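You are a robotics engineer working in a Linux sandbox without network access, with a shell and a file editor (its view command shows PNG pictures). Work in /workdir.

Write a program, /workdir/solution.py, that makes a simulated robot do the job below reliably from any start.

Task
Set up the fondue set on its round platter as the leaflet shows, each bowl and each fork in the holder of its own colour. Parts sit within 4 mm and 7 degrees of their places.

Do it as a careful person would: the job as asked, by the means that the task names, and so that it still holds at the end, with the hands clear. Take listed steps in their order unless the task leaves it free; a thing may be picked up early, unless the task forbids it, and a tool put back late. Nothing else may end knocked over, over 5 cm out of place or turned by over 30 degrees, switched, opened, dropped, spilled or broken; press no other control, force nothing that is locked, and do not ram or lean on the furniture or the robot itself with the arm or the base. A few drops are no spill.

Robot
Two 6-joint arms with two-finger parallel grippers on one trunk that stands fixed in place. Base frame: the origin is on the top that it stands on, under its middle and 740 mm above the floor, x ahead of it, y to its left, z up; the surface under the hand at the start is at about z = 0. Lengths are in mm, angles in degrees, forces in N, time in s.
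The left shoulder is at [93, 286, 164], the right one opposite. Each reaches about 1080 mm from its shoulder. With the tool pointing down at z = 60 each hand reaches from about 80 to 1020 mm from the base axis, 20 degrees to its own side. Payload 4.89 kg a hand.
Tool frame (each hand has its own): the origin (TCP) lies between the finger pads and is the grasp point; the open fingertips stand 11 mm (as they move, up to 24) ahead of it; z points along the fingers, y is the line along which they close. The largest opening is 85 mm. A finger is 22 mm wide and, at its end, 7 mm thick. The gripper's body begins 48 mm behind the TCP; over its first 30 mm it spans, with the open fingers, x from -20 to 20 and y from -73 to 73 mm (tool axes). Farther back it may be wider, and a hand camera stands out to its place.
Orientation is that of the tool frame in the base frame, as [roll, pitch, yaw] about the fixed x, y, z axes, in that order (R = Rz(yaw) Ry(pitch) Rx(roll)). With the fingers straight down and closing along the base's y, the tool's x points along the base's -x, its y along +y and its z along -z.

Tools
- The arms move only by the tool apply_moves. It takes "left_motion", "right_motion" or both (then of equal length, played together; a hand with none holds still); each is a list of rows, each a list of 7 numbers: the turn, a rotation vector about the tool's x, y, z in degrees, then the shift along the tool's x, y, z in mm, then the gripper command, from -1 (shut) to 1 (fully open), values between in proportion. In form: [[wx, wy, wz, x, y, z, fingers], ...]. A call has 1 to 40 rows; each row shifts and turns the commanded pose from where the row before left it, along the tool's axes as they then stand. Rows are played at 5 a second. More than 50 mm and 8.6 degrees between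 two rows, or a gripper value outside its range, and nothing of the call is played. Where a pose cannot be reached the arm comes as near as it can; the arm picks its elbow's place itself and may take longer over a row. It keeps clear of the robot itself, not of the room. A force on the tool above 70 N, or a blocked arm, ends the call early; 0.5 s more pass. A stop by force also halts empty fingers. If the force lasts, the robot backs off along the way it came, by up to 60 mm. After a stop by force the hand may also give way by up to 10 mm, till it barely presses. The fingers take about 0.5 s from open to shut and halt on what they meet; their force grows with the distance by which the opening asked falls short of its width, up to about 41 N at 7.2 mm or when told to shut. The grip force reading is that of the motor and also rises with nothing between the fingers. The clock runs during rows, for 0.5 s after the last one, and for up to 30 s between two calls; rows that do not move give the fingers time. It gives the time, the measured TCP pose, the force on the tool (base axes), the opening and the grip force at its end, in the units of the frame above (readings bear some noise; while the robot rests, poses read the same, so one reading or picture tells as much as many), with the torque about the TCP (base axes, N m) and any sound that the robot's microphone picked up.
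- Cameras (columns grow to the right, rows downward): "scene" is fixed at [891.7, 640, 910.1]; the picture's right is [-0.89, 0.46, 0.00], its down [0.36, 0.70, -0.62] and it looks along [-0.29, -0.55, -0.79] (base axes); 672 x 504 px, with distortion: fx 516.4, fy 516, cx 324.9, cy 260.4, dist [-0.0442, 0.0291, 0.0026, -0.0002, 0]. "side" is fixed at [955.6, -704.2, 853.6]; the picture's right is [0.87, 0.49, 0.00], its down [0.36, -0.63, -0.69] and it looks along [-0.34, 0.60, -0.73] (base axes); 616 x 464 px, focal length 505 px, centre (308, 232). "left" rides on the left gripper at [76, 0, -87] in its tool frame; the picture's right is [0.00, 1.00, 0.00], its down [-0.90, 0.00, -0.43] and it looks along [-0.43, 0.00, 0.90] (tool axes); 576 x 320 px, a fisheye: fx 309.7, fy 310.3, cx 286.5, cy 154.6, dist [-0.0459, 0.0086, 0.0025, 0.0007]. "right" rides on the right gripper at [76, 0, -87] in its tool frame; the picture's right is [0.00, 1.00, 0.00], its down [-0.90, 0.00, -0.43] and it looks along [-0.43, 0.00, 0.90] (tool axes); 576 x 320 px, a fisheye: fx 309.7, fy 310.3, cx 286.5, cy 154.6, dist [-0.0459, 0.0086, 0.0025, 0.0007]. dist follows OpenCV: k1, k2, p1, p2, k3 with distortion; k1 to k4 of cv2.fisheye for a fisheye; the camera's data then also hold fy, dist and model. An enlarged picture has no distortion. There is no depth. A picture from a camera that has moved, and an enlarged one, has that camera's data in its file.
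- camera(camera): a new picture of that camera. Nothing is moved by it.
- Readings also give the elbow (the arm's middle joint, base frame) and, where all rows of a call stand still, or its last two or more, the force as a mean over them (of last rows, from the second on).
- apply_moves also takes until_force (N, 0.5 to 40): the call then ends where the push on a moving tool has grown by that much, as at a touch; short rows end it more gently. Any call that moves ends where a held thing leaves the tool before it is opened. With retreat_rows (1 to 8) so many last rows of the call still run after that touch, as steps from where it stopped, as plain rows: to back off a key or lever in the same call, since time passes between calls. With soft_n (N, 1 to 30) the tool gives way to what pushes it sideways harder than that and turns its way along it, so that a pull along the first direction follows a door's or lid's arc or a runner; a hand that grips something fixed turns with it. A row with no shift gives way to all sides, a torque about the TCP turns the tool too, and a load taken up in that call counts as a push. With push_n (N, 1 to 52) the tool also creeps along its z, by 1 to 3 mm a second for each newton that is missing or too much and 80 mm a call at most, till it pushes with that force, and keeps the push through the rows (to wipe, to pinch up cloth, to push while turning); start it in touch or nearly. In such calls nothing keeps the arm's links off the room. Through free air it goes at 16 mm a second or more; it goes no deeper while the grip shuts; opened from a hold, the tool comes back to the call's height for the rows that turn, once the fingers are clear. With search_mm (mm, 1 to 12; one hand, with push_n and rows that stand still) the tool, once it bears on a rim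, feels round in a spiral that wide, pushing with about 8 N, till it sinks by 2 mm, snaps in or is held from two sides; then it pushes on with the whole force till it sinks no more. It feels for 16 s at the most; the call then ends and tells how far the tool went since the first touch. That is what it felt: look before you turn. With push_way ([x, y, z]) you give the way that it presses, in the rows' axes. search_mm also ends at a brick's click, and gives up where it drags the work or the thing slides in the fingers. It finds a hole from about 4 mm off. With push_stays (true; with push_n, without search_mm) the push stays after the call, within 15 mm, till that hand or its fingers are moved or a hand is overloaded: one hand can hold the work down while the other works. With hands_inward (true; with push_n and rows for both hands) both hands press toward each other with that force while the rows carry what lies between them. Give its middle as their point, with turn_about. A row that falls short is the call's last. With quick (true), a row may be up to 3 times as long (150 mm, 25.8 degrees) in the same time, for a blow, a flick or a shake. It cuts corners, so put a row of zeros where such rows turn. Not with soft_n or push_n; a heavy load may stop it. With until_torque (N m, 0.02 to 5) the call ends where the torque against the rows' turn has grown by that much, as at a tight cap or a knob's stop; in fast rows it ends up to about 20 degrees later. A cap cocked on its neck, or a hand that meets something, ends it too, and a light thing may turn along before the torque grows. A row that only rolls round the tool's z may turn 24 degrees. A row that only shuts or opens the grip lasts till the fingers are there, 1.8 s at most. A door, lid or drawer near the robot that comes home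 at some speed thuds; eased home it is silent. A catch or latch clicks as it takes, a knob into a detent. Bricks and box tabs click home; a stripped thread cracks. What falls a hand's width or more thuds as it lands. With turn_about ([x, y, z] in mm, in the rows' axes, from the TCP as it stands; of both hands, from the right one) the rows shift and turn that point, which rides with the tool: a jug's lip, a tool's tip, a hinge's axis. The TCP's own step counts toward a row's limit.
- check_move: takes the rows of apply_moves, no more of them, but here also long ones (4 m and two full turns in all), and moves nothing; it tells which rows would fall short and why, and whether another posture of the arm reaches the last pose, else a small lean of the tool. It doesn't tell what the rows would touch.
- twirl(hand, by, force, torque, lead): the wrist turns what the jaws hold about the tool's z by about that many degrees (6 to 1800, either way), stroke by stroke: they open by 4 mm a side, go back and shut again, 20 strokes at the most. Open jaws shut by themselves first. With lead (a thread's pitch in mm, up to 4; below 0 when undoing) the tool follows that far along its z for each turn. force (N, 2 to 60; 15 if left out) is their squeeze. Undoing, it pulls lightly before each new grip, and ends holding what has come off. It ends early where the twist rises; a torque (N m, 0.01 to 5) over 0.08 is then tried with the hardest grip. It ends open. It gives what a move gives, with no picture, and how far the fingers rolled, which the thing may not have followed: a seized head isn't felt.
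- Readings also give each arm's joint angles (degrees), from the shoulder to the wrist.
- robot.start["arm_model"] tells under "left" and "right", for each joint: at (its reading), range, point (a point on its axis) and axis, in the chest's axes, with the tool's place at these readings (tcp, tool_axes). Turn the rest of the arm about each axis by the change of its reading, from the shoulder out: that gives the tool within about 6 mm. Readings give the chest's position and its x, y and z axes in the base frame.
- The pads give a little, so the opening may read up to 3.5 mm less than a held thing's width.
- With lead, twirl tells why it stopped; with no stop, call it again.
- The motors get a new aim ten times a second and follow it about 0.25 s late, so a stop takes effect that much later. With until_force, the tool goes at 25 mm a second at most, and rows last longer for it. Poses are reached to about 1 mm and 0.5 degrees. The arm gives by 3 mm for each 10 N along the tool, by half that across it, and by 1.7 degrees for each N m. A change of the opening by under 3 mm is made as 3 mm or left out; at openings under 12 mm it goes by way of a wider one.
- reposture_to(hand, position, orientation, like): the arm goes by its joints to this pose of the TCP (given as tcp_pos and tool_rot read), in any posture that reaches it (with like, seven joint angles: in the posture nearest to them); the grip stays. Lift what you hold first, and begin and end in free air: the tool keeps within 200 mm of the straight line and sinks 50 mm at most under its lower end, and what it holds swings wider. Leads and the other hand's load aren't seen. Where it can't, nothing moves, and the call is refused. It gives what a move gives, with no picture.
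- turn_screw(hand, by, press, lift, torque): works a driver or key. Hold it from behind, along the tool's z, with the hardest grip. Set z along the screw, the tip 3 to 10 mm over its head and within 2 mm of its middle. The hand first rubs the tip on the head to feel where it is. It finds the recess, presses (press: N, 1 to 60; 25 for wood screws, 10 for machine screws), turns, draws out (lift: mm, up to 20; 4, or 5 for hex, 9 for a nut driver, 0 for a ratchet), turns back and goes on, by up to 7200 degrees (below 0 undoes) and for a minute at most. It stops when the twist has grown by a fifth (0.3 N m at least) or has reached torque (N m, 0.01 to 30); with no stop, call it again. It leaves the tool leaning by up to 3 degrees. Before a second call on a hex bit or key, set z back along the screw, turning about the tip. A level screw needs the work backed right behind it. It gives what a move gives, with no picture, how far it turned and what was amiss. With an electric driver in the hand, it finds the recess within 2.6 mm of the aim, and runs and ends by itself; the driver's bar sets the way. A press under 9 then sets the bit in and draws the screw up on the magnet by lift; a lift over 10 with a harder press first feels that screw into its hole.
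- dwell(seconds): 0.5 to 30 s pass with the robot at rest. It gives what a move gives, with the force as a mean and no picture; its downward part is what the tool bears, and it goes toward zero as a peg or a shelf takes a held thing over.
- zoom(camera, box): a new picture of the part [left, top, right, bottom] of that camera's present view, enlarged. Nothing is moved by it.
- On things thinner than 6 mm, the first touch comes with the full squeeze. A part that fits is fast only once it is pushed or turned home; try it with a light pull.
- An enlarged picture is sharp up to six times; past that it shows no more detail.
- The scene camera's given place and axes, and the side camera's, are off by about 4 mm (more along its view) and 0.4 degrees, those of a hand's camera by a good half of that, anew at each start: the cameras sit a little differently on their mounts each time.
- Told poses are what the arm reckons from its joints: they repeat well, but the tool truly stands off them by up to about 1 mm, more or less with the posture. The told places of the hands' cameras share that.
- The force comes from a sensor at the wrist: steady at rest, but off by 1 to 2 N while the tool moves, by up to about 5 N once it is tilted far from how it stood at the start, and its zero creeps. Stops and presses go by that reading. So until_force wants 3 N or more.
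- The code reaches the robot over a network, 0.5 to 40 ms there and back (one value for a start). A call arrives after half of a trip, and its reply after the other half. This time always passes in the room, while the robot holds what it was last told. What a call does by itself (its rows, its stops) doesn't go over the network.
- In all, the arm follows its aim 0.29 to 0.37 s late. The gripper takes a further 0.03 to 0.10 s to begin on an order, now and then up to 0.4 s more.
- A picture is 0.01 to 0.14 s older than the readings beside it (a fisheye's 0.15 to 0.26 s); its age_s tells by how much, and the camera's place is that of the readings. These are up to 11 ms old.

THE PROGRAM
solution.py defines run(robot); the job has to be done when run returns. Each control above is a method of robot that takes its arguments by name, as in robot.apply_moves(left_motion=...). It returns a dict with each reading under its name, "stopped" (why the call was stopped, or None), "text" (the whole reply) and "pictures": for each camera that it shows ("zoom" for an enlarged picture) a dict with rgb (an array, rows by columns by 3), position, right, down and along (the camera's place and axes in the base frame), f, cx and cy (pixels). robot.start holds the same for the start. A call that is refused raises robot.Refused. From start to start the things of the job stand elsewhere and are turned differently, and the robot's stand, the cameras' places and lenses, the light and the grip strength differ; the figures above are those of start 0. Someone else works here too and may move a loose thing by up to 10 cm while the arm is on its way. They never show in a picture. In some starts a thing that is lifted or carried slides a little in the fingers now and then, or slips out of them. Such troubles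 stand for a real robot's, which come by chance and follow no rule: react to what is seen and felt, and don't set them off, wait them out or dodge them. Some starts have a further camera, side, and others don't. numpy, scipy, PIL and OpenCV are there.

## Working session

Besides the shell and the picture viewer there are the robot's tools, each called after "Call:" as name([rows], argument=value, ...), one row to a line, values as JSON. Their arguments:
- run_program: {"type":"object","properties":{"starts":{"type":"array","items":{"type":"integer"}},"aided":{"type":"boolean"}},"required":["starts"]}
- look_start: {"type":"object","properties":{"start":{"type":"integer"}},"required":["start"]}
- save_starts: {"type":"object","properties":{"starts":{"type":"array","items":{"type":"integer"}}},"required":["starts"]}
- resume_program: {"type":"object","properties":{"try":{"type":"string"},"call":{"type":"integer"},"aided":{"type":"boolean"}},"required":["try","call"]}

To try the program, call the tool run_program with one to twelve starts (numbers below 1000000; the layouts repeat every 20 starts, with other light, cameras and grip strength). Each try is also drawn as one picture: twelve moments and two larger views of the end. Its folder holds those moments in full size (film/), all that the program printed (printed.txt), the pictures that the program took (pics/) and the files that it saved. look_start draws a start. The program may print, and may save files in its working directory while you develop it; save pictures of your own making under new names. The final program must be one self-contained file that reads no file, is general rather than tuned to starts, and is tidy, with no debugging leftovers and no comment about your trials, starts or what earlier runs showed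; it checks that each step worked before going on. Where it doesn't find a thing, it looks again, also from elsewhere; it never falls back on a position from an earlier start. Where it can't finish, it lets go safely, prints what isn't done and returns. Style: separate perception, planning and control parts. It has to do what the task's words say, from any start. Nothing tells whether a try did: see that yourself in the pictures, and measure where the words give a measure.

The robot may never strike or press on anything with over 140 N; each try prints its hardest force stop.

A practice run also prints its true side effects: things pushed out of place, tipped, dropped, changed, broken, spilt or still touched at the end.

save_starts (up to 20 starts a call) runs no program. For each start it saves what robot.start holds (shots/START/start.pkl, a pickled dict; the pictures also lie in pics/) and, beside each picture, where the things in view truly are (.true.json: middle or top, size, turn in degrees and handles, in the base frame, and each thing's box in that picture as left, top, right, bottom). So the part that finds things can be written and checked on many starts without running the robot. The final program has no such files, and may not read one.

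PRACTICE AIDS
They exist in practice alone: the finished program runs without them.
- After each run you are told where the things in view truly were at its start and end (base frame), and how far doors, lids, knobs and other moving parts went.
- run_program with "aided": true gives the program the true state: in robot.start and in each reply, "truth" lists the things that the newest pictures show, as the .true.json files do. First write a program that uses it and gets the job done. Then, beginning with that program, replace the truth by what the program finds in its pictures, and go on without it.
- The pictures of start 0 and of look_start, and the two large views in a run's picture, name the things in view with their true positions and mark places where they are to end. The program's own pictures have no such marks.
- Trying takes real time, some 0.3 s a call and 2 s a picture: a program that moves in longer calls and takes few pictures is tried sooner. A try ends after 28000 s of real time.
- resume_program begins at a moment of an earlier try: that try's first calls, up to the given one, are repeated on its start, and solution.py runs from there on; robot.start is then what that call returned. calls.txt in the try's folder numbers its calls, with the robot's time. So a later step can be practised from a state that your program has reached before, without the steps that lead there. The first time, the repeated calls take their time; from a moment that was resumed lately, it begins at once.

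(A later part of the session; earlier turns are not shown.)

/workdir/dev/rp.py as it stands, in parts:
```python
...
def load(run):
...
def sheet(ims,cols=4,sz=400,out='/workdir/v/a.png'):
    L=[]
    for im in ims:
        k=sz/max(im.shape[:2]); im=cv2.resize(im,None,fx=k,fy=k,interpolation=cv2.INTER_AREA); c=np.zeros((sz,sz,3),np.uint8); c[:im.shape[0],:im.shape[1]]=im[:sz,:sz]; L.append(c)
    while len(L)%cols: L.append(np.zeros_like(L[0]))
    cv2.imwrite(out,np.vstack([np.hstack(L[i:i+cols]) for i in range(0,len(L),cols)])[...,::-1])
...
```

```bash
cd /workdir && cat src/7_job.py
```

```text
# =============================================================================
# The job
# =============================================================================

class Job:
    """Finds the parts, fits them one by one in the leaflet's order, and checks each step."""
    SWEEP = ((520, 410, 20), (400, 410, 25), (400, 150, 25), (520, 150, 20), (630, 150, 12), (630, 410, 12))
    SWEEP_SHIFTS = ((0, 0), (-30, 50), (-15, -45))
    TRIES = 6

    def __init__(self, robot):
        self.arms = [Arm(robot, side) for side in ("left", "right")]
        self.scene = Scene()
        self.sweep_shifts = cycle(self.SWEEP_SHIFTS)

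    # ---- getting about

    def other(self, arm):
        return self.arms[arm is self.arms[0]]

    def rise(self, arm):
        arm.move(way_up(arm.limb, arm.pose, 330), rest=0)

    def park(self, arm):
        if not arm.parked:
            self.rise(arm)
            arm.move(camera_at(450, 480 * arm.sign, 470), rest=0)
            arm.parked = True

    def take_turn(self, arm):
        self.park(self.other(arm))
        arm.parked = False

    def travel(self, arm, goal, terrain, part=None):
        load = carry(arm.held, part.kind.hull) if part else np.zeros((0, 3))
        arm.move(*route(terrain, arm.limb, arm.pose, goal, max(arm.opening, arm.asked), load))

    # ---- looking round

    def sweep(self):
        """Views from above of the whole table, as a list for each arm; each sweep looks from other places."""
        views, (ahead, aside) = {}, next(self.sweep_shifts)
        for arm in self.arms:
            self.take_turn(arm)
            self.rise(arm)
            arm.asked, views[arm] = WIDEST, []
            for x, y, pitch in self.SWEEP:
                with suppress(OutOfReach):
                    arm.move(camera_at(x + ahead, (y + aside) * arm.sign, 470, pitch=pitch))
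                    views[arm].append(arm.look())
        return views

    def calibrate(self, arm, sweep):
        """Finds where the hand's camera really sits, from views of the platter with the hand turned."""
        self.take_turn(arm)
        arm.white = white_of(sweep)
        x, y = self.scene.platter[:2, 3]
        for height in (260, 280):
            views = []
            for tool in [camera_at(x - 40, y, height + 160, pitch=18)] + [
                    shift(x, y, height) @ turn(z=yaw) @ DOWN @ shift(50, aside)
                    for yaw, aside in ((-90, 0), (0, -90), (0, 90), (90, 0))]:
                arm.move(tool)
                views.append(arm.look())
            solved = hand_eye(views, self.scene.platter)
            if solved:
                arm.mount, self.scene.platter = solved
                for view in sweep + views:
                    view.mount, view.white = arm.mount, arm.white
                trace("calibrated", arm.side, pt(arm.mount), pt(solved[1]))
                return views
        raise Mishap(f"the {arm.side} camera could not be calibrated")

    def survey(self):
        """The first look round: finds the platter, calibrates the cameras on it, and finds all else."""
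        scene, sweeps = self.scene, self.sweep()
        views = sum(sweeps.values(), [])
        scene.platter = find_platter(Overview(views))
        if scene.platter is None:
            raise Mishap("the platter was not found")
        for arm in self.arms:
            close = self.calibrate(arm, sweeps[arm])
        scene.parts = parts_list(holder_colours(close, scene.platter, RING_PLACES, 27.2, 6),
                                 holder_colours(close, scene.platter, TUBE_PLACES, 8.7, 60))
        scene.parts[-5:] = sorted(scene.parts[-5:], key=lambda part: scene.seat_of(part)[1, 3])
        del close
        self.locate(views)

    def take_stock(self):
        """Looks round again and brings the whole scene up to date."""
        scene, views = self.scene, sum(self.sweep().values(), [])
        found = fit(views, scene.assembly(), scene.platter, (10, 10, 0, 0, 0, 4))
        trace("stock", pt(found.pose), found.score)
        platter = found.pose if found.score > 0.2 else find_platter(Overview(views))
        if platter is None:
            raise Mishap("the platter was not found")
        scene.platter = platter
        self.locate(views)

    def look_round(self):
        """Looks over the table, again and from other places as long as something is not found."""
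        for _ in self.SWEEP_SHIFTS:
            try:
                self.take_stock() if self.scene.parts else self.survey()
            except Mishap as mishap:
                print(f"Looking round: {mishap}")
                continue
            if all(part.pose is not None for part in self.scene.parts):
                return

    def locate(self, views):
        """Notes where the leaflet and the loose parts are, and which fitted parts have left their places."""
        scene, overview = self.scene, Overview(views)
        leaflet = find_leaflet(views, scene.platter)
        if leaflet:
            scene.leaflet = leaflet_points(leaflet.pose, 1.5)
            for arm in self.arms:
                arm.limb.obstacle = leaflet_points(leaflet.pose, 15)
        loose = [part for part in scene.parts if not part.fitted]
        for part in loose:
            part.pose = None
        for part in sorted(loose, key=lambda part: (part.sort == "cup", -part.kind.radius)):
            found = self.spot(overview, part)
            scene.note_loose(part, found and found.pose)
        for part in reversed(scene.parts):
            if part.fitted and not (part.cover and part.cover.fitted):
                self.recheck(overview, part)

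    def recheck(self, overview, part):
        """Takes a fitted part as loose again if it does not show in its place but clearly somewhere else."""
        kind, scene, lean = part.kind, self.scene, 8 * bool(part.kind.lean)
        there = fit(overview.views, kind.model, scene.pose_of(part), (2, 2, 1, lean, lean, 0), scene.solids(part),
                    count=1000)
        trace("  there?", part.name, there.score, len(there.scores))
        if there.score < 0.23:
            found = self.spot(overview, part)
            if found and found.merit > 0.7 and apart(found.pose, scene.pose_of(part)) > 8:
                scene.note_loose(part, found.pose)
            elif there.scores and there.score < 0.1 and not found:
                scene.note_loose(part, None)

    def spot(self, overview, part):
        """The fit of a loose part, if the overview shows it; places where it proved not to be count less."""
        scene, kind = self.scene, part.kind

        def merit(found):
            return found.merit - 0.1 * sum(apart(found.pose, pose) < 30 for pose in part.missed_at)

        def vacant(on_platter=None):
            return lambda place: scene.is_vacant(place, part) and on_platter in (None, scene.is_on_platter(place))

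        searches = [lambda: find_parts(overview, kind, part.paint, vacant(False), (0.0, MAT_TOP))]
        if part.left_at is not None:
            searches.append(lambda: find_near(overview.views, kind, part.paint, part.left_at, scene.solids(part)))
        if kind.bar:
            searches.append(lambda: find_lying(overview, kind, part.paint, vacant(), scene.solids(part)))
        else:
            searches.append(lambda: find_parts(overview, kind, part.paint, vacant(True), (PLATTER_TOP + 3,)))
        fits = []
        for look in searches:
            if max(map(merit, fits), default=0) < 0.9:
                fits += [found for found in look() if found.score > 0.2 and found.paint > 0.45 and found.pose[2, 3] > -10]
        trace("  spot", part.name, *[x for f in sorted(fits, key=merit)[:-3:-1] for x in (pt(f.pose), f.score, f.paint)])
        return max(fits, key=merit, default=None)

    # ---- taking a part up

    def plan_grip(self, arm, part, planned=None):
        """The best grip on a loose part, and whether it is the planned one and leaves the hand room."""
        scene, kind, seen, limb = self.scene, part.kind, part.pose, arm.limb
        source, target = scene.terrain(part), scene.terrain(part, part.holder, other_hand=False)
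        if part.has_fallen:
            plans = [(pose, cross_grips(kind), lambda held: 0.0) for pose in kind.poses_alike(seen)]
            plans.append((seen, loose_grips(kind, seen),
                          lambda held: choose_rest(source, limb, kind, scene.flats, held)[2]))
        else:
            plans = [(seen, grips(kind), lambda held: choose_spin(target, limb, kind, scene.seat_of(part), held)[1])]
        choices = [(*choose_grip(source, limb, kind, pose, options, planned if pose is seen else None, onward), pose)
                   for pose, options, onward in plans]
        grip, cost, part.pose = min(choices, key=lambda choice: choice[1])
        if grip is None:
            raise Mishap(f"the {arm.side} arm cannot reach it")
        trace("grip", part.name, pt(part.pose @ grip @ DOWN), cost)
        return grip, part.pose is seen and np.array_equal(grip, planned) and cost < TOUCHING

    def inspect(self, arm, part, grip):
        """Looks at a loose part from the side and from over its grip, and ends hovering there."""
        kind, terrain, others = part.kind, self.scene.terrain(), self.scene.solids(part)
        views = []
        for tool in viewpoints(terrain, arm.limb, part.pose, kind, part.raised(kind.clearance) @ grip, arm.asked):
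            self.travel(arm, tool, terrain)
            views.append(arm.look(surroundings(kind, part.pose, 12)))
        found = close_fit(views, kind, part.pose, others)
        trace("inspect", part.name, pt(found.pose), np.array(found.scores) * 100, painted(views, part.paint, found.pose))
        if len(found.scores) < 2 or min(found.scores) < 0.2:
            part.missed_at.append(part.pose)
            raise Mishap("it is not where it was seen")
        self.scene.note_loose(part, found.pose)

    def approach(self, arm, part):
        """Comes to hover over a loose part, looks at it closely, and returns the grip for it."""
        arm.asked = min(WIDEST, part.kind.width + APPROACH)
        grip, _ = self.plan_grip(arm, part)
        for _ in range(4):
            self.inspect(arm, part, grip)
            grip, settled = self.plan_grip(arm, part, grip)
            if settled:
                return grip
        raise Mishap("there is no room to take hold of it")

    def grasp(self, arm, part, grip):
        """Goes down round the part, shuts the fingers, and notes its pose in them."""
        kind, tool = part.kind, part.pose @ grip
        arm.move(part.raised(kind.clearance - 14) @ grip)
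        touched = arm.feel(tool, 6, 5)
        trace("at grip", touched, (inv(tool) @ arm.pose)[:3, 3])
        if touched and norm(arm.pose[:3, 3] - tool[:3, 3]) > 3:
            raise Mishap("the fingers met something on the way down")
        view = arm.look(surroundings(kind, part.pose, 8))
        found = fit([view], kind.shown(part.pose), part.pose, (3, 3, 2, 1, 1, 2 * bool(kind.period)),
                    self.scene.solids(part), (0, 0, kind.tips), count=1000)
        trace("  confirm", pt(inv(part.pose) @ found.pose), found.score, painted([view], part.paint, found.pose))
        if found.score < 0.22:
            raise Mishap("it is no longer between the fingers")
        arm.held, arm.origin = squeezed(inv(arm.pose) @ part.pose, grip), part.pose
        arm.set_fingers(kind.width - 12, 4)
        self.check_hold(arm, part)

    def lift(self, arm, part):
        rise = part.kind.stand.height + 12 if part.is_standing_rod else 20
        arm.move(part.raised(rise) @ inv(part.pose) @ arm.pose, stride=10)
        self.scene.note_taken(part)
        if part.has_fallen and part.kind.stand:
            arm.move(way_out(self.scene.terrain(part), arm.pose @ arm.held, part.kind.hull) @ arm.pose, stride=10)
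        trace("lifted", arm.opening)
        self.check_hold(arm, part)

    def check_hold(self, arm, part):
        if not arm.holds(part.kind.width):
            raise Mishap("the fingers do not hold it")

    def lay_down(self, arm, part):
        """Lays a fallen part down at a flat place with room round it, turned as far upright as the hand can."""
        terrain = self.scene.terrain(part)
        pose, tool, cost = choose_rest(terrain, arm.limb, part.kind, self.scene.flats, arm.held)
        if cost >= TOUCHING:
            raise Mishap("there is no room to lay it down")
        trace("lay down", pt(pose), pt(tool @ DOWN), cost)
        self.travel(arm, shift(z=12) @ tool, terrain, part)
        self.check_hold(arm, part)
        touched = arm.feel(shift(z=-8) @ tool, 4, 1.5)
        trace("    laid", touched, (arm.pose - tool)[:3, 3])
        self.let_go(arm, part)
        self.scene.note_loose(part, pose)

    def hand_over(self, giver, part):
        """Holds a rod that was lying upright, lets the other hand take it from above, and returns that arm."""
        scene, taker = self.scene, self.other(giver)
        terrain = scene.terrain(part)
        self.travel(giver, meeting_pose(terrain, giver.limb, taker.limb, giver.held, part.kind.hull), terrain, part)
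        self.check_hold(giver, part)
        part.pose, taker.parked = giver.pose @ giver.held, False
        trace("presented", pt(part.pose), giver.pose[:3, 3])
        with scene.keeping_off(hand_bulk(giver.pose, giver.opening)):
            self.grasp(taker, part, self.approach(taker, part))
        taker.origin, giver.held = part.stood_at, None
        giver.set_fingers(45)
        giver.move(giver.pose @ shift(z=-70), stride=15)
        self.travel(giver, camera_at(450, 480 * giver.sign, 470), terrain)
        giver.parked = True
        return taker

    # ---- setting a part down

    def see_held(self, arm, part, goal):
        """Looks at the held part over its goal and updates its pose in the fingers, which it may have slid in.

        A fork is seen end on, so that a slide and a swing look alike; it is reckoned anew only after a touch.
        """
        self.check_hold(arm, part)
        views = [arm.look(np.vstack([surroundings(part.kind, pose, 10) for pose in (arm.pose @ arm.held, goal)])),
                 arm.look()]
        if not part.kind.lean:
            arm.held = held_pose(views, part.kind, arm.held)
        return views

    def see_platter(self, views, part, pose):
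        """Updates the poses of the platter and the part's holder from views that show the part at this pose."""
        scene, hiding = self.scene, placed(part.kind.model, pose)
        found = fit(views, scene.assembly(part), scene.platter, (6, 6, 3, 0, 0, 3), hiding)
        trace("  platter", pt(found.pose), np.array(found.scores) * 100)
        if found.score < 0.2:
            raise Mishap("the platter is not where it was seen")
        scene.platter = found.pose
        if part.holder:
            found = fit(views, part.holder.kind.model, scene.pose_of(part.holder), (2.5, 2.5, 0, 0, 0, 0),
                        scene.solids(part, part.holder) + hiding, count=500)
            trace("  holder", (found.pose - scene.platter)[:2, 3], found.score)
            if found.score > 0.25:
                scene.note_fitted(part.holder, found.pose)

    def lower(self, arm, part, goal, depth):
        """Lowers the held part by touch into a holder of this depth; lifts it again unless it went home."""
        kind, tool = part.kind, goal @ inv(arm.held)

        def gap():
            return arm.pose[2, 3] - tool[2, 3]

        arm.move(shift(z=depth + kind.slack + 1.5) @ tool, stride=10)
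        touched = arm.feel(tool if kind.fall else shift(z=-15) @ tool, 5, 1.5)
        trace("    gap", touched, (arm.pose - tool)[:3, 3])
        if kind.firm and gap() > kind.slack:
            arm.probe(10, 4)
            trace("    probed", (arm.pose - tool)[:3, 3])
        self.check_hold(arm, part)
        stop = gap()
        if stop <= kind.slack and (touched or kind.fall) and (not kind.lean or self.is_in_tube(arm)):
            return True
        slide = max(wrap(stop, depth), -4) if kind.lean and touched else 0.0     # it met the rim or the floor
        arm.move(shift(z=depth + HOVER + slide - gap()) @ arm.pose, stride=10)
        if kind.lean:
            arm.held = swung_fork(arm.look(surroundings(kind, arm.pose @ arm.held, 10)), arm.held @ shift(z=-slide))
        return False

    def is_in_tube(self, arm):
        """Whether the lowered fork meets a wall on both sides; beside its tube it would go down just as far."""
        standing = arm.pose
        arm.move(shift(z=2) @ standing, rest=0)
        left, right = (arm.push(shift(z=2) @ standing @ shift(y=side)) for side in (-5.5, 5.5))
        arm.move(shift(z=2) @ standing, stride=3)
        trace("    walls", left @ standing[:3, :3], right @ standing[:3, :3], (inv(standing) @ arm.pose)[:3, 3], rotation_vector(inv(standing) @ arm.pose), arm.opening)
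        return (left - right) @ standing[:3, 1] > 1.5

    def lean(self, arm, part):
        """Rests a fork against the rim of its holder, on its foot; let go upright, it would topple and skid."""
        foot = frame((arm.pose @ arm.held)[:3, 3]) @ turn(z=heading(arm.pose))
        outward = np.sign(foot[:2, 1] @ (foot - self.scene.platter)[:2, 3])
        leant = foot @ shift(y=outward * (part.kind.play + 0.9)) @ turn(x=-outward * part.kind.lean)
        arm.move(leant @ inv(foot) @ arm.pose, stride=2)
        arm.feel(shift(z=-8) @ arm.pose, 4, 1)

    def seat(self, arm, part):
        """Carries the part to its holder, lowers it until it is home, and lets go."""
        scene, kind = self.scene, part.kind
        spin, _ = choose_spin(scene.terrain(part, part.holder), arm.limb, kind, scene.seat_of(part), arm.held)

        def goal(height=0.0):
            return shift(z=kind.fall + height) @ scene.seat_of(part) @ turn(z=spin)

        trace("seat", pt(goal() @ inv(arm.held) @ DOWN), _)
        self.travel(arm, goal(kind.depth + HOVER) @ inv(arm.held), scene.terrain(part), part)
        for offset in offsets(kind):
            views = self.see_held(arm, part, goal())
            self.see_platter(views, part, arm.pose @ arm.held)
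            if not kind.period:
                spin = heading(inv(scene.seat_of(part)) @ arm.pose @ arm.held)
            if self.lower(arm, part, shift(*offset) @ goal(), kind.depth):
                if kind.lean:
                    self.lean(arm, part)
                part.left_at = goal(-kind.fall)
                return self.let_go(arm, part)
        raise Mishap("it does not go into its holder")

    def let_go(self, arm, part):
        kind, arm.held = part.kind, None
        arm.set_fingers(max(arm.asked, max(arm.opening, kind.width) + RELEASE))
        arm.move(shift(z=kind.clearance + 5) @ arm.pose, stride=15)

    def verify(self, arm, part):
        """Looks whether the part that was let go sits in its place."""
        scene, kind, part.pose = self.scene, part.kind, None
        place = inv(scene.platter) @ part.left_at
        arm.set_fingers(WIDEST)
        views = [arm.look(), arm.look(surroundings(kind, part.left_at, 28 if kind.lean else 14))]
        self.see_platter(views, part, part.left_at)
        found = seated_fit(views[1], kind, part.paint, scene.platter @ place, scene.solids())
        if found is None:
            raise Mishap("it does not sit in its place")
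        scene.note_fitted(part, found.pose)

    def put_back(self, arm, part):
        """Sets a held part down where it was taken from."""
        if arm.origin is None:
            raise Mishap("there is no place to put it back")
        part.pose, kind = arm.origin, part.kind
        goal = part.left_at = part.home()
        rise = kind.stand.height + HOVER if part.is_standing_rod else 20
        self.travel(arm, shift(z=rise) @ goal @ inv(arm.held), self.scene.terrain(part), part)
        for offset in offsets(kind) if part.is_standing_rod else ():
            self.see_held(arm, part, goal)
            if self.lower(arm, part, shift(*offset) @ goal, kind.stand.height):
                return
        arm.feel(shift(z=-15) @ goal @ inv(arm.held), 5, 2)

    def free_hand(self, arm, part):
        """After a mishap: sets down what the hand holds, opens it and draws it back."""
        arm.rest()
        if arm.held is not None and arm.holds(part.kind.width):
            try:
                self.take_turn(arm)
                self.put_back(arm, part)
            except Mishap:
                if arm.holds(part.kind.width):
                    arm.feel(shift(z=-(arm.pose @ arm.held)[2, 3] - 5) @ arm.pose, 5, 4)
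        self.let_go(arm, part)

    # ---- the whole

    def install(self, part):
        """One try at fitting a part; it ends with the part seen in its place, or with a mishap."""
        if part.pose is None:
            raise Mishap("it was not found")
        for _ in range(4):
            arm = min(self.arms, key=lambda arm: norm(carry(part.pose, (0, 0, part.kind.tips))[:2] - arm.limb.base))
            self.take_turn(arm)
            grip = self.approach(arm, part)
            if self.scene.is_seated(part, part.pose):
                return self.scene.note_fitted(part, part.pose)
            self.grasp(arm, part, grip)
            self.lift(arm, part)
            if part.has_fallen and any(np.array_equal(grip, cross) for cross, _ in cross_grips(part.kind)):
                arm = self.hand_over(arm, part)
            if not part.has_fallen:
                self.seat(arm, part)
                return self.verify(arm, part)
            self.lay_down(arm, part)
        raise Mishap("it could not be stood upright")

    def assemble(self):
        """Fits the parts in the leaflet's order; within one step, a part that gave trouble waits for the others.

        After each mishap, and at the end, everything is looked over again.
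        """
        tries = Counter()
        while missing := [part for part in self.scene.parts if not part.fitted]:
            part = min((part for part in missing if part.sort == missing[0].sort), key=lambda part: tries[part])
            tries[part] += 1
            if tries[part] > self.TRIES:
                return
            try:
                self.install(part)
            except Mishap as mishap:
                print(f"{part.name}: {mishap}")
                trace("MISHAP", part.name, mishap)
                for arm in sorted(self.arms, key=lambda arm: arm.held is not None):
                    with suppress(Mishap):
                        if not arm.parked:
                            self.free_hand(arm, part)
            if not part.fitted or len(missing) == 1:
                self.look_round()

    def run(self):
        self.look_round()
        self.assemble()
        for arm in self.arms:
            with suppress(Mishap):
                self.park(arm)
        missing = [part.name for part in self.scene.parts if not part.fitted]
        if missing or not self.scene.parts:
            print("Not done:", ", ".join(missing) or "everything")
        else:
            print("The fondue set is complete.")


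def run(robot):
    Job(robot).run()
```

```bash
cd /workdir && ls dev runs | head -150 && cat build.py && cat dev/ed.py dev/hl.py dev/res.py dev/t.sh
```

```text
dev:
c1.py
c2.py
c3.py
c4.py
cal.pkl
cal0.pkl
cal9.pkl
cal_021_start12.pkl
cal_022_start1.pkl
cal_022_start11.pkl
cal_022_start12.pkl
cal_022_start2.pkl
cal_022_start4.pkl
cal_022_start5.pkl
cal_023_start1.pkl
cal_025_start10.pkl
cal_025_start13.pkl
cal_025_start14.pkl
cal_025_start15.pkl
cal_025_start6.pkl
cal_025_start8.pkl
cal_029_start14.pkl
cal_left.pkl
cal_right.pkl
core.py
dump_all.py
dump_forks.py
dump_held.py
e1.py
e2.py
e3.py
e4.py
e5.py
ed.py
endstate.py
fork_hover.pkl
forks.py
forkv.pkl
held_022_start1.pkl
held_022_start11.pkl
held_022_start12.pkl
held_022_start2.pkl
held_022_start4.pkl
held_022_start5.pkl
hl.py
j1.py
j2.py
j3.py
j4.py
j5.py
leafv.pkl
m1.py
m2.py
m3.py
m4.py
m5.py
m6.py
mlog.py
pics.py
res.py
rp.py
src_v1
src_v2
src_v3
src_v4
src_v5
src_v6
sv_0.pkl
sv_11.pkl
sv_12.pkl
sv_3.pkl
sv_7.pkl
sv_9.pkl
t.sh
truth.py
wrap.py
xlib.py

runs:
002_start0
003_start0
004_start0
005_start0
006_start0
007_start0
008_start12
008_start3
008_start6
008_start9
009_start12
009_start3
009_start9
010_start0
011_start0
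012_start0
013_start0
013_start3
014_start0
014_start11
014_start12
014_start3
014_start7
014_start9
015_start7
016_start7
017_start7
018_start7
019_start7
020_start7
021_start0
021_start11
021_start12
021_start3
021_start7
021_start9
022_start1
022_start11
022_start12
022_start2
022_start4
022_start5
023_start1
024_start1
025_start10
025_start13
025_start14
025_start15
025_start6
025_start8
026_start14
027_start14
028_start12
029_start14
030_start116
030_start117
030_start118
030_start119
030_start121
030_start125
031_start14
032_start14
033_start119
033_start200
033_start203
033_start207
033_start209
033_start211
# build.py [final] [extra.py [NAME=VALUE...]]: joins src/*.py into solution.py; without "final" keeps trace() lines and adds the recorder
import sys,glob,re
files=sorted(glob.glob('/workdir/src/[1-7]*.py'))+[a for a in sys.argv[1:] if a.endswith('.py')]
s=''.join(open(f).read() for f in files)+''.join('\n'+a+'\n' for a in sys.argv[1:] if '=' in a)
if 'final' in sys.argv: s=''.join(l for l in s.splitlines(True) if not re.match(r'\s*trace\(',l))
else: s+=open('/workdir/dev/wrap.py').read()
open('/workdir/solution.py','w').write(s); compile(s,'solution.py','exec'); print(len(s.splitlines()),'lines')
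def sub(f,*pairs):
    import glob
    f=glob.glob(f'/workdir/src/{f}_*.py')[0]; s=open(f).read()
    for a,b in zip(pairs[::2],pairs[1::2]):
        assert s.count(a)==1,(s.count(a),a); s=s.replace(a,b)
    open(f,'w').write(s)
def between(f,a,b,new):
    import glob
    f=glob.glob(f'/workdir/src/{f}_*.py')[0]; s=open(f).read(); assert s.count(a)==1,(s.count(a),a); i=s.index(a); j=s.index(b,i) if b else len(s)
    open(f,'w').write(s[:i]+new+s[j:])
exec(open('/workdir/dev/rp.py').read())
def mkview(d):
    v=View.__new__(View); v.image=d['rgb'].astype(np.float32); v.size=np.array(v.image.shape[1::-1]); v.focal=d['f']; v.centre=d['c']
    v.tool,v.mount,v.opening,v.white=d['tool'],d['mount'],d['opening'],d['white']; v._fields={}; v._paints={}; return v
def held(sort=None):
    for f in sorted(glob.glob('/workdir/dev/held_*.pkl')):
        for d in pickle.load(open(f,'rb')):
            if sort in(None,d['sort']): d['run']=f.split('held_')[1][:-4]; d['views']=[mkview(v) for v in d['views']]; yield d
import re
def rviews(run,ks=None):
    """calibrated views of a recording (needs dev/dump_all.py)"""
    C=load(run)
    if 'left' not in C[0][2].get('pictures',{}): C[0][2].update({k:v for k,v in pickle.load(open('/workdir/shots/0/start.pkl','rb')).items() if k in('pictures','arm_model')})
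    cal=pickle.load(open(f'/workdir/dev/cal_{run}.pkl','rb')); arms={h:Arm(Fake(C),h) for h in cal}; V={}
    for i,(n,kw,rep) in enumerate(C):
        if n=='apply_moves':
            for h in arms:
                if h+'_motion' in kw: arms[h].reading=rep
        if n=='zoom' and (ks is None or i in ks):
            p=rep['pictures']['zoom']; a=arms[kw['camera']]; m,w=cal[a.side]
            V[i]=View(p,a.pose,m,a.opening,w); V[i].side=a.side
    return V
def tr(run,pat):
    """(call, pose, line) of trace lines that match"""
    out=[]
    for l in open(f'/workdir/runs/{run}/trace.txt'):
        if re.search(pat,l):
            m=re.search(r'\((\S+) (\S+) (\S+) h(\S+) t',l); x=[float(a) for a in m.groups()] if m else [0]*4
            out.append((int(l[1:].split()[0]),shift(*x[:3])@turn(z=x[3]),l.strip()))
    return out
def truth_at(run,n,name,_c={}):
    if run not in _c:
        f=open(f'/workdir/runs/{run}/calls.pkl','rb'); L=[]
        while True:
            try: r=pickle.load(f)[2]
            except Exception: break
            T=r.get('truth') or []; L.append(T.get('things',[]) if isinstance(T,dict) else T)
        _c[run]=L
    for k in range(n,-1,-1):
        t=[t for t in _c[run][k] if name in t['name']]
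        if t: return t


# resumes in the middle of a job: RUN = recording whose calibration is used, DONE = number of fitted parts, PL = platter (x, y, heading)
def prepare(robot):
    import pickle
    s = pickle.load(open(f'/workdir/runs/{RUN}/calls.pkl', 'rb'))[2]
    for p in s['pictures'].values(): p['rgb'] = cv2.imdecode(p['rgb'], 1)
    s.update({k: v for k, v in robot.start.items() if k != 'pictures'}); robot.start = s
    job = Job(robot); cal = pickle.load(open(f'/workdir/dev/cal_{RUN}.pkl', 'rb')); sc = job.scene
    for a in job.arms: a.mount, a.white = cal[a.side]; a.asked = a.opening
    sc.platter = shift(*PL[:2]) @ turn(z=PL[2])
    sc.parts = parts_list(['red', 'yellow', 'green', 'blue', 'purple'], ['green', 'blue', 'purple', 'red', 'yellow'])
    sc.parts[-5:] = sorted(sc.parts[-5:], key=lambda part: sc.seat_of(part)[1, 3])
    for p in sc.parts[:DONE]: p.pose, p.fitted = p.seat, True
    return job
def run(robot):
    job = prepare(robot)
    if 'UPTO' in globals(): job.assemble = (lambda f: lambda: (job.scene.parts.__delitem__(slice(UPTO, None)), f()))(job.assemble)
    job.run()
#!/bin/bash
# t.sh run [from-call]
cat /workdir/runs/$1/trace.txt | sed 's/^\[\([0-9]*\) t[0-9]*\]/\1/' | awk -v a=${2:-0} -v b=${3:-99999} '($1+0>=a && $1+0<=b) || $1+0==0' | cut -c1-${W:-140}
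```

```bash
cd /workdir && cat dev/rp.py dev/wrap.py dev/j5.py dev/dump_all.py dev/pics.py; df -h /workdir | tail -1; free -m
```

```text
# offline helpers: loads src into this namespace, reads recorded runs, draws overlays
import glob,pickle,sys,time
_fs=sorted(glob.glob('/workdir/src/[1-7]*.py'))
for _f in _fs: exec(compile(open(_f).read(),_f,'exec'))
View.rgb=property(lambda s: np.clip(s.image,0,255).astype(np.uint8))
np.set_printoptions(precision=2,suppress=True,linewidth=200)
def trace(*a): print(*[round(float(x),2) if isinstance(x,(float,np.floating)) else x for x in a])
def pt(T): return '(%.1f %.1f %.1f h%.1f t%.1f)' % (*T[:3, 3], heading(T), tilt(T))
def load(run):
    d=f'/workdir/runs/{run}' if not run.startswith('/') else run
    f=open(glob.glob(d+'/**/calls.pkl',recursive=True)[0],'rb'); out=[]
    while True:
        try: n,kw,rep=pickle.load(f)
        except Exception: break
        for p in rep.get('pictures',{}).values(): p['rgb']=cv2.imdecode(p['rgb'],1)
        out.append((n,kw,rep))
    return out
class Fake:
    class Refused(Exception): pass
    def __init__(s,calls): s.start=calls[0][2]; s.calls=calls; s.n=0
    def __getattr__(s,name):
        def call(**kw):
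            s.n+=1
            if s.n>=len(s.calls) or s.calls[s.n][0]!=name: raise SystemExit(f'diverged at {s.n}')
            return s.calls[s.n][2]
        return call
def views(calls):
    arms={h:Arm(Fake(calls),h) for h in('left','right')}; V={}
    for i,(n,kw,rep) in enumerate(calls):
        if n=='apply_moves':
            for h in arms:
                if h+'_motion' in kw: arms[h].reading=rep
        if n=='zoom':
            p=rep['pictures']['zoom']; a=arms.get(kw['camera'])
            V[i]=View(p,a.pose,a.mount,a.opening) if a else View(p,camera_pose(p),np.eye(4)); V[i].side=kw['camera']
    return V
def draw(v,items=(),tag='',mask=False):
    im=v.rgb.copy()
    if mask: im[v.free<.5]//=2; im[v.free<.5]+=np.uint8([0,0,90])
    for m,T in items:
        o=Outline(v,m,T)
        if len(o.points):
            for u in o.pixels(T[None])[0]: cv2.circle(im,(int(u[0]*16),int(u[1]*16)),14,(0,255,255),-1,cv2.LINE_AA,4)
    cv2.putText(im,str(tag),(3,16),0,.55,(255,255,0),2); return im
def sheet(ims,cols=4,sz=400,out='/workdir/v/a.png'):
    L=[]
    for im in ims:
        k=sz/max(im.shape[:2]); im=cv2.resize(im,None,fx=k,fy=k,interpolation=cv2.INTER_AREA); c=np.zeros((sz,sz,3),np.uint8); c[:im.shape[0],:im.shape[1]]=im[:sz,:sz]; L.append(c)
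    while len(L)%cols: L.append(np.zeros_like(L[0]))
    cv2.imwrite(out,np.vstack([np.hstack(L[i:i+cols]) for i in range(0,len(L),cols)])[...,::-1])
def replay(run,until=None):
    """replays the job on a recording; returns job, views (all looks in order, with .n), calls"""
    C=load(run); rb=Fake(C); job=Job(rb); V={}
    old=Arm.look
    def look(s,*a,**k):
        v=old(s,*a,**k); v.n=rb.n; v.side=s.side; V[rb.n]=v; return v
    Arm.look=look
    try: (getattr(job,until) if until else job.run)()
    except (SystemExit,Exception) as e: print('replay ended:',repr(e))
    Arm.look=old
    return job,V,C
def cal_views(run):
    """views with calibrated mounts and white, without replaying the job"""
    C=load(run); V=views(C); ks=[k for k in V if V[k].side!='scene']; S=[V[k] for k in ks[:12]]
    pl=find_platter(Overview(S,(230,-620),(820,620))); P={}
    for h,a,b in(('left',0,12),('right',6,17)):
        m,P[h]=hand_eye([V[k] for k in ks[b:b+5]],pl); w=white_of(S[a:a+6])
        for v in V.values():
            if v.side==h: v.mount=m; v.white=w
    return V,P,C


# ---- development wrapper (records every call) ----
import pickle as _pk, traceback as _tb, time as _time
class _Rec:
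    def __init__(s, robot):
        s._r = robot; s.start = robot.start; s.Refused = robot.Refused; s._f = open('calls.pkl', 'wb'); s.n = 0; s.t = 0
        s._put('start', {}, robot.start)
    def _put(s, name, kw, rep):
        rep = dict(rep)
        if 'pictures' in rep: rep['pictures'] = {k: dict(v, rgb=cv2.imencode('.png', np.asarray(v['rgb']))[1]) for k, v in rep['pictures'].items()}
        _pk.dump((name, kw, rep), s._f); s._f.flush()
    def __getattr__(s, name):
        def call(**kw):
            rep = getattr(s._r, name)(**kw); s.n += 1; s.t = rep.get('time', s.t); s._put(name, kw, rep); return rep
        return call
_REC = [None]
def trace(*a):
    np.set_printoptions(precision=1, suppress=True, linewidth=200)
    print(f'[{_REC[0].n} t{_REC[0].t:.0f}]', *[round(float(x), 2) if isinstance(x, (float, np.floating)) else x for x in a], file=_LOG, flush=True)
def pt(T): return '(%.1f %.1f %.1f h%.1f t%.1f)' % (*T[:3, 3], heading(T), tilt(T))
_run = run
def run(robot):
    global _LOG
    _LOG = open('trace.txt', 'w')
    _REC[0] = _Rec(robot); t0 = _time.process_time()
    try: _run(_REC[0])
    except Exception: _tb.print_exc(); _tb.print_exc(file=_LOG)
    print('calls', _REC[0].n, 'sim', _REC[0].t, 'cpu', round(_time.process_time() - t0))


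def run(robot):
    """forks with a deliberately wrong in-hand pose"""
    job = prepare(robot); job.take_stock(); sc = job.scene; arm = job.arms[0]
    old = job.lift; errs = list(ERRS)
    def lift(arm, part):
        old(arm, part)
        dx, dz, swing = errs.pop(0); trace('ERR', dx, dz, swing)
        arm.held = shift(dx, 0, dz) @ nudged(arm.held, [0, 0, 0, 0, swing, 0], np.array([0, 0, 10.]))[0]
    job.lift = lift
    for part in sc.parts[14:]:
        try: job.install(part); trace('DONE', part.name, pt(sc.pose_of(part)))
        except Mishap as m:
            trace('MISHAP', m); job.free_hand(arm, part)
            if not errs: return
# dump_all.py RUN... : stores the calibrated camera mounts and whites of recorded runs (by replaying the calibration)
import sys,os
os.environ['OMP_NUM_THREADS']='1'; os.environ['OPENBLAS_NUM_THREADS']='1'
exec(open('/workdir/dev/rp.py').read())
cv2.setNumThreads(1)
Job.locate=lambda s,v: None
for run in sys.argv[1:]:
    job,V,C=replay(run,'survey')
    pickle.dump({a.side:(a.mount,a.white) for a in job.arms},open(f'/workdir/dev/cal_{run}.pkl','wb')); del job,V,C
# pics.py RUN a b [cols] [size]: lists / draws the zoom pictures of a final (unrecorded) run, by picture number
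import sys,json; exec(open('/workdir/dev/rp.py').read())
run=sys.argv[1]; fs=sorted(glob.glob(f'/workdir/runs/{run}/pics/*_zoom.png'),key=lambda f:int(f.split('/')[-1].split('_')[0]))
num=lambda f:int(f.split('/')[-1].split('_')[0])
if sys.argv[2]=='list':
    print(' '.join('%d:%s'%(num(f),','.join('%d'%x for x in json.load(open(f[:-3]+'json'))['position'])) for f in fs if int(sys.argv[3])<=num(f)<=int(sys.argv[4])))
else:
    ks=[int(k) for k in sys.argv[2].split(',')]; ims=[]
    for f in fs:
        if num(f) in ks: im=cv2.imread(f)[...,::-1].copy(); cv2.putText(im,str(num(f)),(3,22),0,.8,(255,255,0),2); ims.append(im)
    sheet(ims,int(sys.argv[3]),int(sys.argv[4]))
/dev/vda        252G  8.5G   73G  11% /
               total        used        free      shared  buff/cache   available
Mem:            3984         299        3706          13         205        3685
Swap:              0           0           0
```

```bash
cd /workdir && grep -n "green fork" runs/033_start207/trace.txt | head -8; W=170 dev/t.sh 033_start207 | grep -B12 -A8 -m1 "MISHAP green fork"; ls runs/033_start207 runs/033_start207/film | head -40
```

```text
18:[54 t86]   spot green fork (713.3 443.0 5.7 h0.0 t0.0) 0.42 0.98
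212:[358 t630]   spot green fork (716.6 442.1 5.4 h-0.0 t0.0) 0.41 0.98 (270.5 569.6 5.7 h-0.0 t0.0) 0.25 0.81
260:[432 t798] grip green fork (716.6 442.1 202.0 h-0.0 t0.0) 0.0
261:[436 t809] inspect green fork (696.2 443.0 10.1 h-0.0 t4.8) [45.4 39.9] 0.98
262:[436 t809] grip green fork (712.5 442.6 206.0 h-0.0 t4.8) -5.0
267:[442 t824] MISHAP green fork the left hand fell short by 138 mm (stopped in row 27 (left hand): the held thing left the tool; the commanded pose is now the measured one)
269:[473 t862]   spot green fork (252.8 528.9 1.1 h0.0 t0.0) 0.22 0.88 (267.7 524.1 8.6 h-0.0 t0.0) 0.25 0.72
304:[527 t988] grip green fork (252.8 528.9 197.7 h30.0 t0.0) 0.0
418   platter (545.7 14.6 0.5 h0.1 t0.0) [33.  35.6]
421     gap True [-0.3 -0.1 -1.3]
425     walls [-2.1  2.2  0.5] [-1.6 -1.6  0.3] [-0.2  0.7 -1.6] [ 0.   0.2 -0. ] 12.4
432   platter (545.5 14.1 0.5 h0.0 t0.0) [35.2 32.1]
432   verify (-0.9 -0.6 -0.0 h0.0 t2.8) 0.45 0.98
432 grip green fork (716.6 442.1 202.0 h-0.0 t0.0) 0.0
436 inspect green fork (696.2 443.0 10.1 h-0.0 t4.8) [45.4 39.9] 0.98
436 grip green fork (712.5 442.6 206.0 h-0.0 t4.8) -5.0
438 at grip False [-0.2 -0.2  0.3]
439   confirm (-0.4 -0.3 0.1 h-0.0 t0.1) 0.39 0.97
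441 lifted 12.4
441 seat (671.6 14.1 218.8 h-29.6 t0.1) 0.0
442 MISHAP green fork the left hand fell short by 138 mm (stopped in row 27 (left hand): the held thing left the tool; the commanded pose is now the measured one)
473 stock (544.9 14.2 0.5 h0.2 t0.0) 0.33
473   spot green fork (252.8 528.9 1.1 h0.0 t0.0) 0.22 0.88 (267.7 524.1 8.6 h-0.0 t0.0) 0.25 0.72
473   spot purple fork (674.6 442.8 8.8 h0.0 t0.0) 0.45 0.99
473   spot blue fork (598.0 442.5 10.1 h0.0 t0.0) 0.41 0.99
473   there? red fork 0.4 4
473   there? yellow fork 0.31 4
473   there? guard 0.41 6
473   there? purple bowl 0.41 7
runs/033_start207:
calls.pkl
calls.txt
film
film.png
pics
printed.txt
solution.py
trace.txt

runs/033_start207/film:
00_0s.png
01_42s.png
02_82s.png
03_166s.png
04_237s.png
05_339s.png
06_418s.png
07_585s.png
08_809s.png
09_999s.png
10_1184s.png
11_1316s.png
```

```bash
cd /workdir && grep -h "MISHAP" runs/0{21,22,23,24,25,28,33}_*/trace.txt | sed 's/^\[[0-9]* t[0-9]*\] //' | sort | uniq -c | sort -rn | head -40
```

```text
     16 MISHAP green fork it is not where it was seen
      7 MISHAP leg there is no room to take hold of it
      5 MISHAP cup there is no room to take hold of it
      4 MISHAP yellow fork it was not found
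      3 MISHAP leg it is not where it was seen
      3 MISHAP leg it is no longer between the fingers
      2 MISHAP guard it does not sit in its place
      1 MISHAP yellow fork it is not where it was seen
      1 MISHAP yellow fork it does not go into its holder
      1 MISHAP trivet the fingers met something on the way down
      1 MISHAP tin it is not where it was seen
      1 MISHAP red fork it does not sit in its place
      1 MISHAP red bowl there is no room to take hold of it
      1 MISHAP red bowl the left hand fell short by 220 mm (stopped in row 5 (left hand): the held thing left the tool; the commanded pose is now the measured one)
      1 MISHAP purple bowl the left hand fell short by 150 mm (stopped in row 4 (left hand): the held thing left the tool; the commanded pose is now the measured one)
      1 MISHAP pan the right hand fell short by 461 mm (stopped in row 4 (right hand): the held thing left the tool; the commanded pose is now the measured one)
      1 MISHAP leg the right hand fell short by 1 mm (stopped in row 3 (right hand): the held thing left the tool; the commanded pose is now the measured one)
      1 MISHAP leg the left hand fell short by 380 mm (stopped in row 6 (left hand): the held thing left the tool; the commanded pose is now the measured one)
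      1 MISHAP leg it does not sit in its place
      1 MISHAP guard the fingers met something on the way down
      1 MISHAP green fork the left hand fell short by 138 mm (stopped in row 27 (left hand): the held thing left the tool; the commanded pose is now the measured one)
      1 MISHAP green fork it does not sit in its place
      1 MISHAP green bowl the left hand fell short by 287 mm (stopped in row 5 (left hand): the held thing left the tool; the commanded pose is now the measured one)
      1 MISHAP cup the right hand fell short by 2 mm (stopped in row 22 (right hand): the held thing left the tool; the commanded pose is now the measured one)
      1 MISHAP crown the right hand fell short by 452 mm (stopped in row 5 (right hand): the held thing left the tool; the commanded pose is now the measured one)
      1 MISHAP crown the right hand fell short by 435 mm (stopped in row 7 (right hand): the held thing left the tool; the commanded pose is now the measured one)
      1 MISHAP crown it does not go into its holder
      1 MISHAP blue fork it does not sit in its place
      1 MISHAP blue bowl the left hand fell short by 1 mm (stopped in row 4 (left hand): the held thing left the tool; the commanded pose is now the measured one)
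```

```bash
cd /workdir && cat > /tmp/a.py <<'E'
exec(open('/workdir/dev/rp.py').read())
ims=[]
for run in ('025_start14','025_start6','033_start209'):
    f=open(f'/workdir/runs/{run}/calls.pkl','rb'); k=0
    while k<12:
        n,kw,rep=pickle.load(f)
        if n=='zoom':
            if k in(0,3,6,9): ims.append(cv2.imdecode(rep['pictures']['zoom']['rgb'],1))
            k+=1
print(ims[0].shape); sheet(ims,4,400)
E
python3 /tmp/a.py
```

```text
(576, 576, 3)
```

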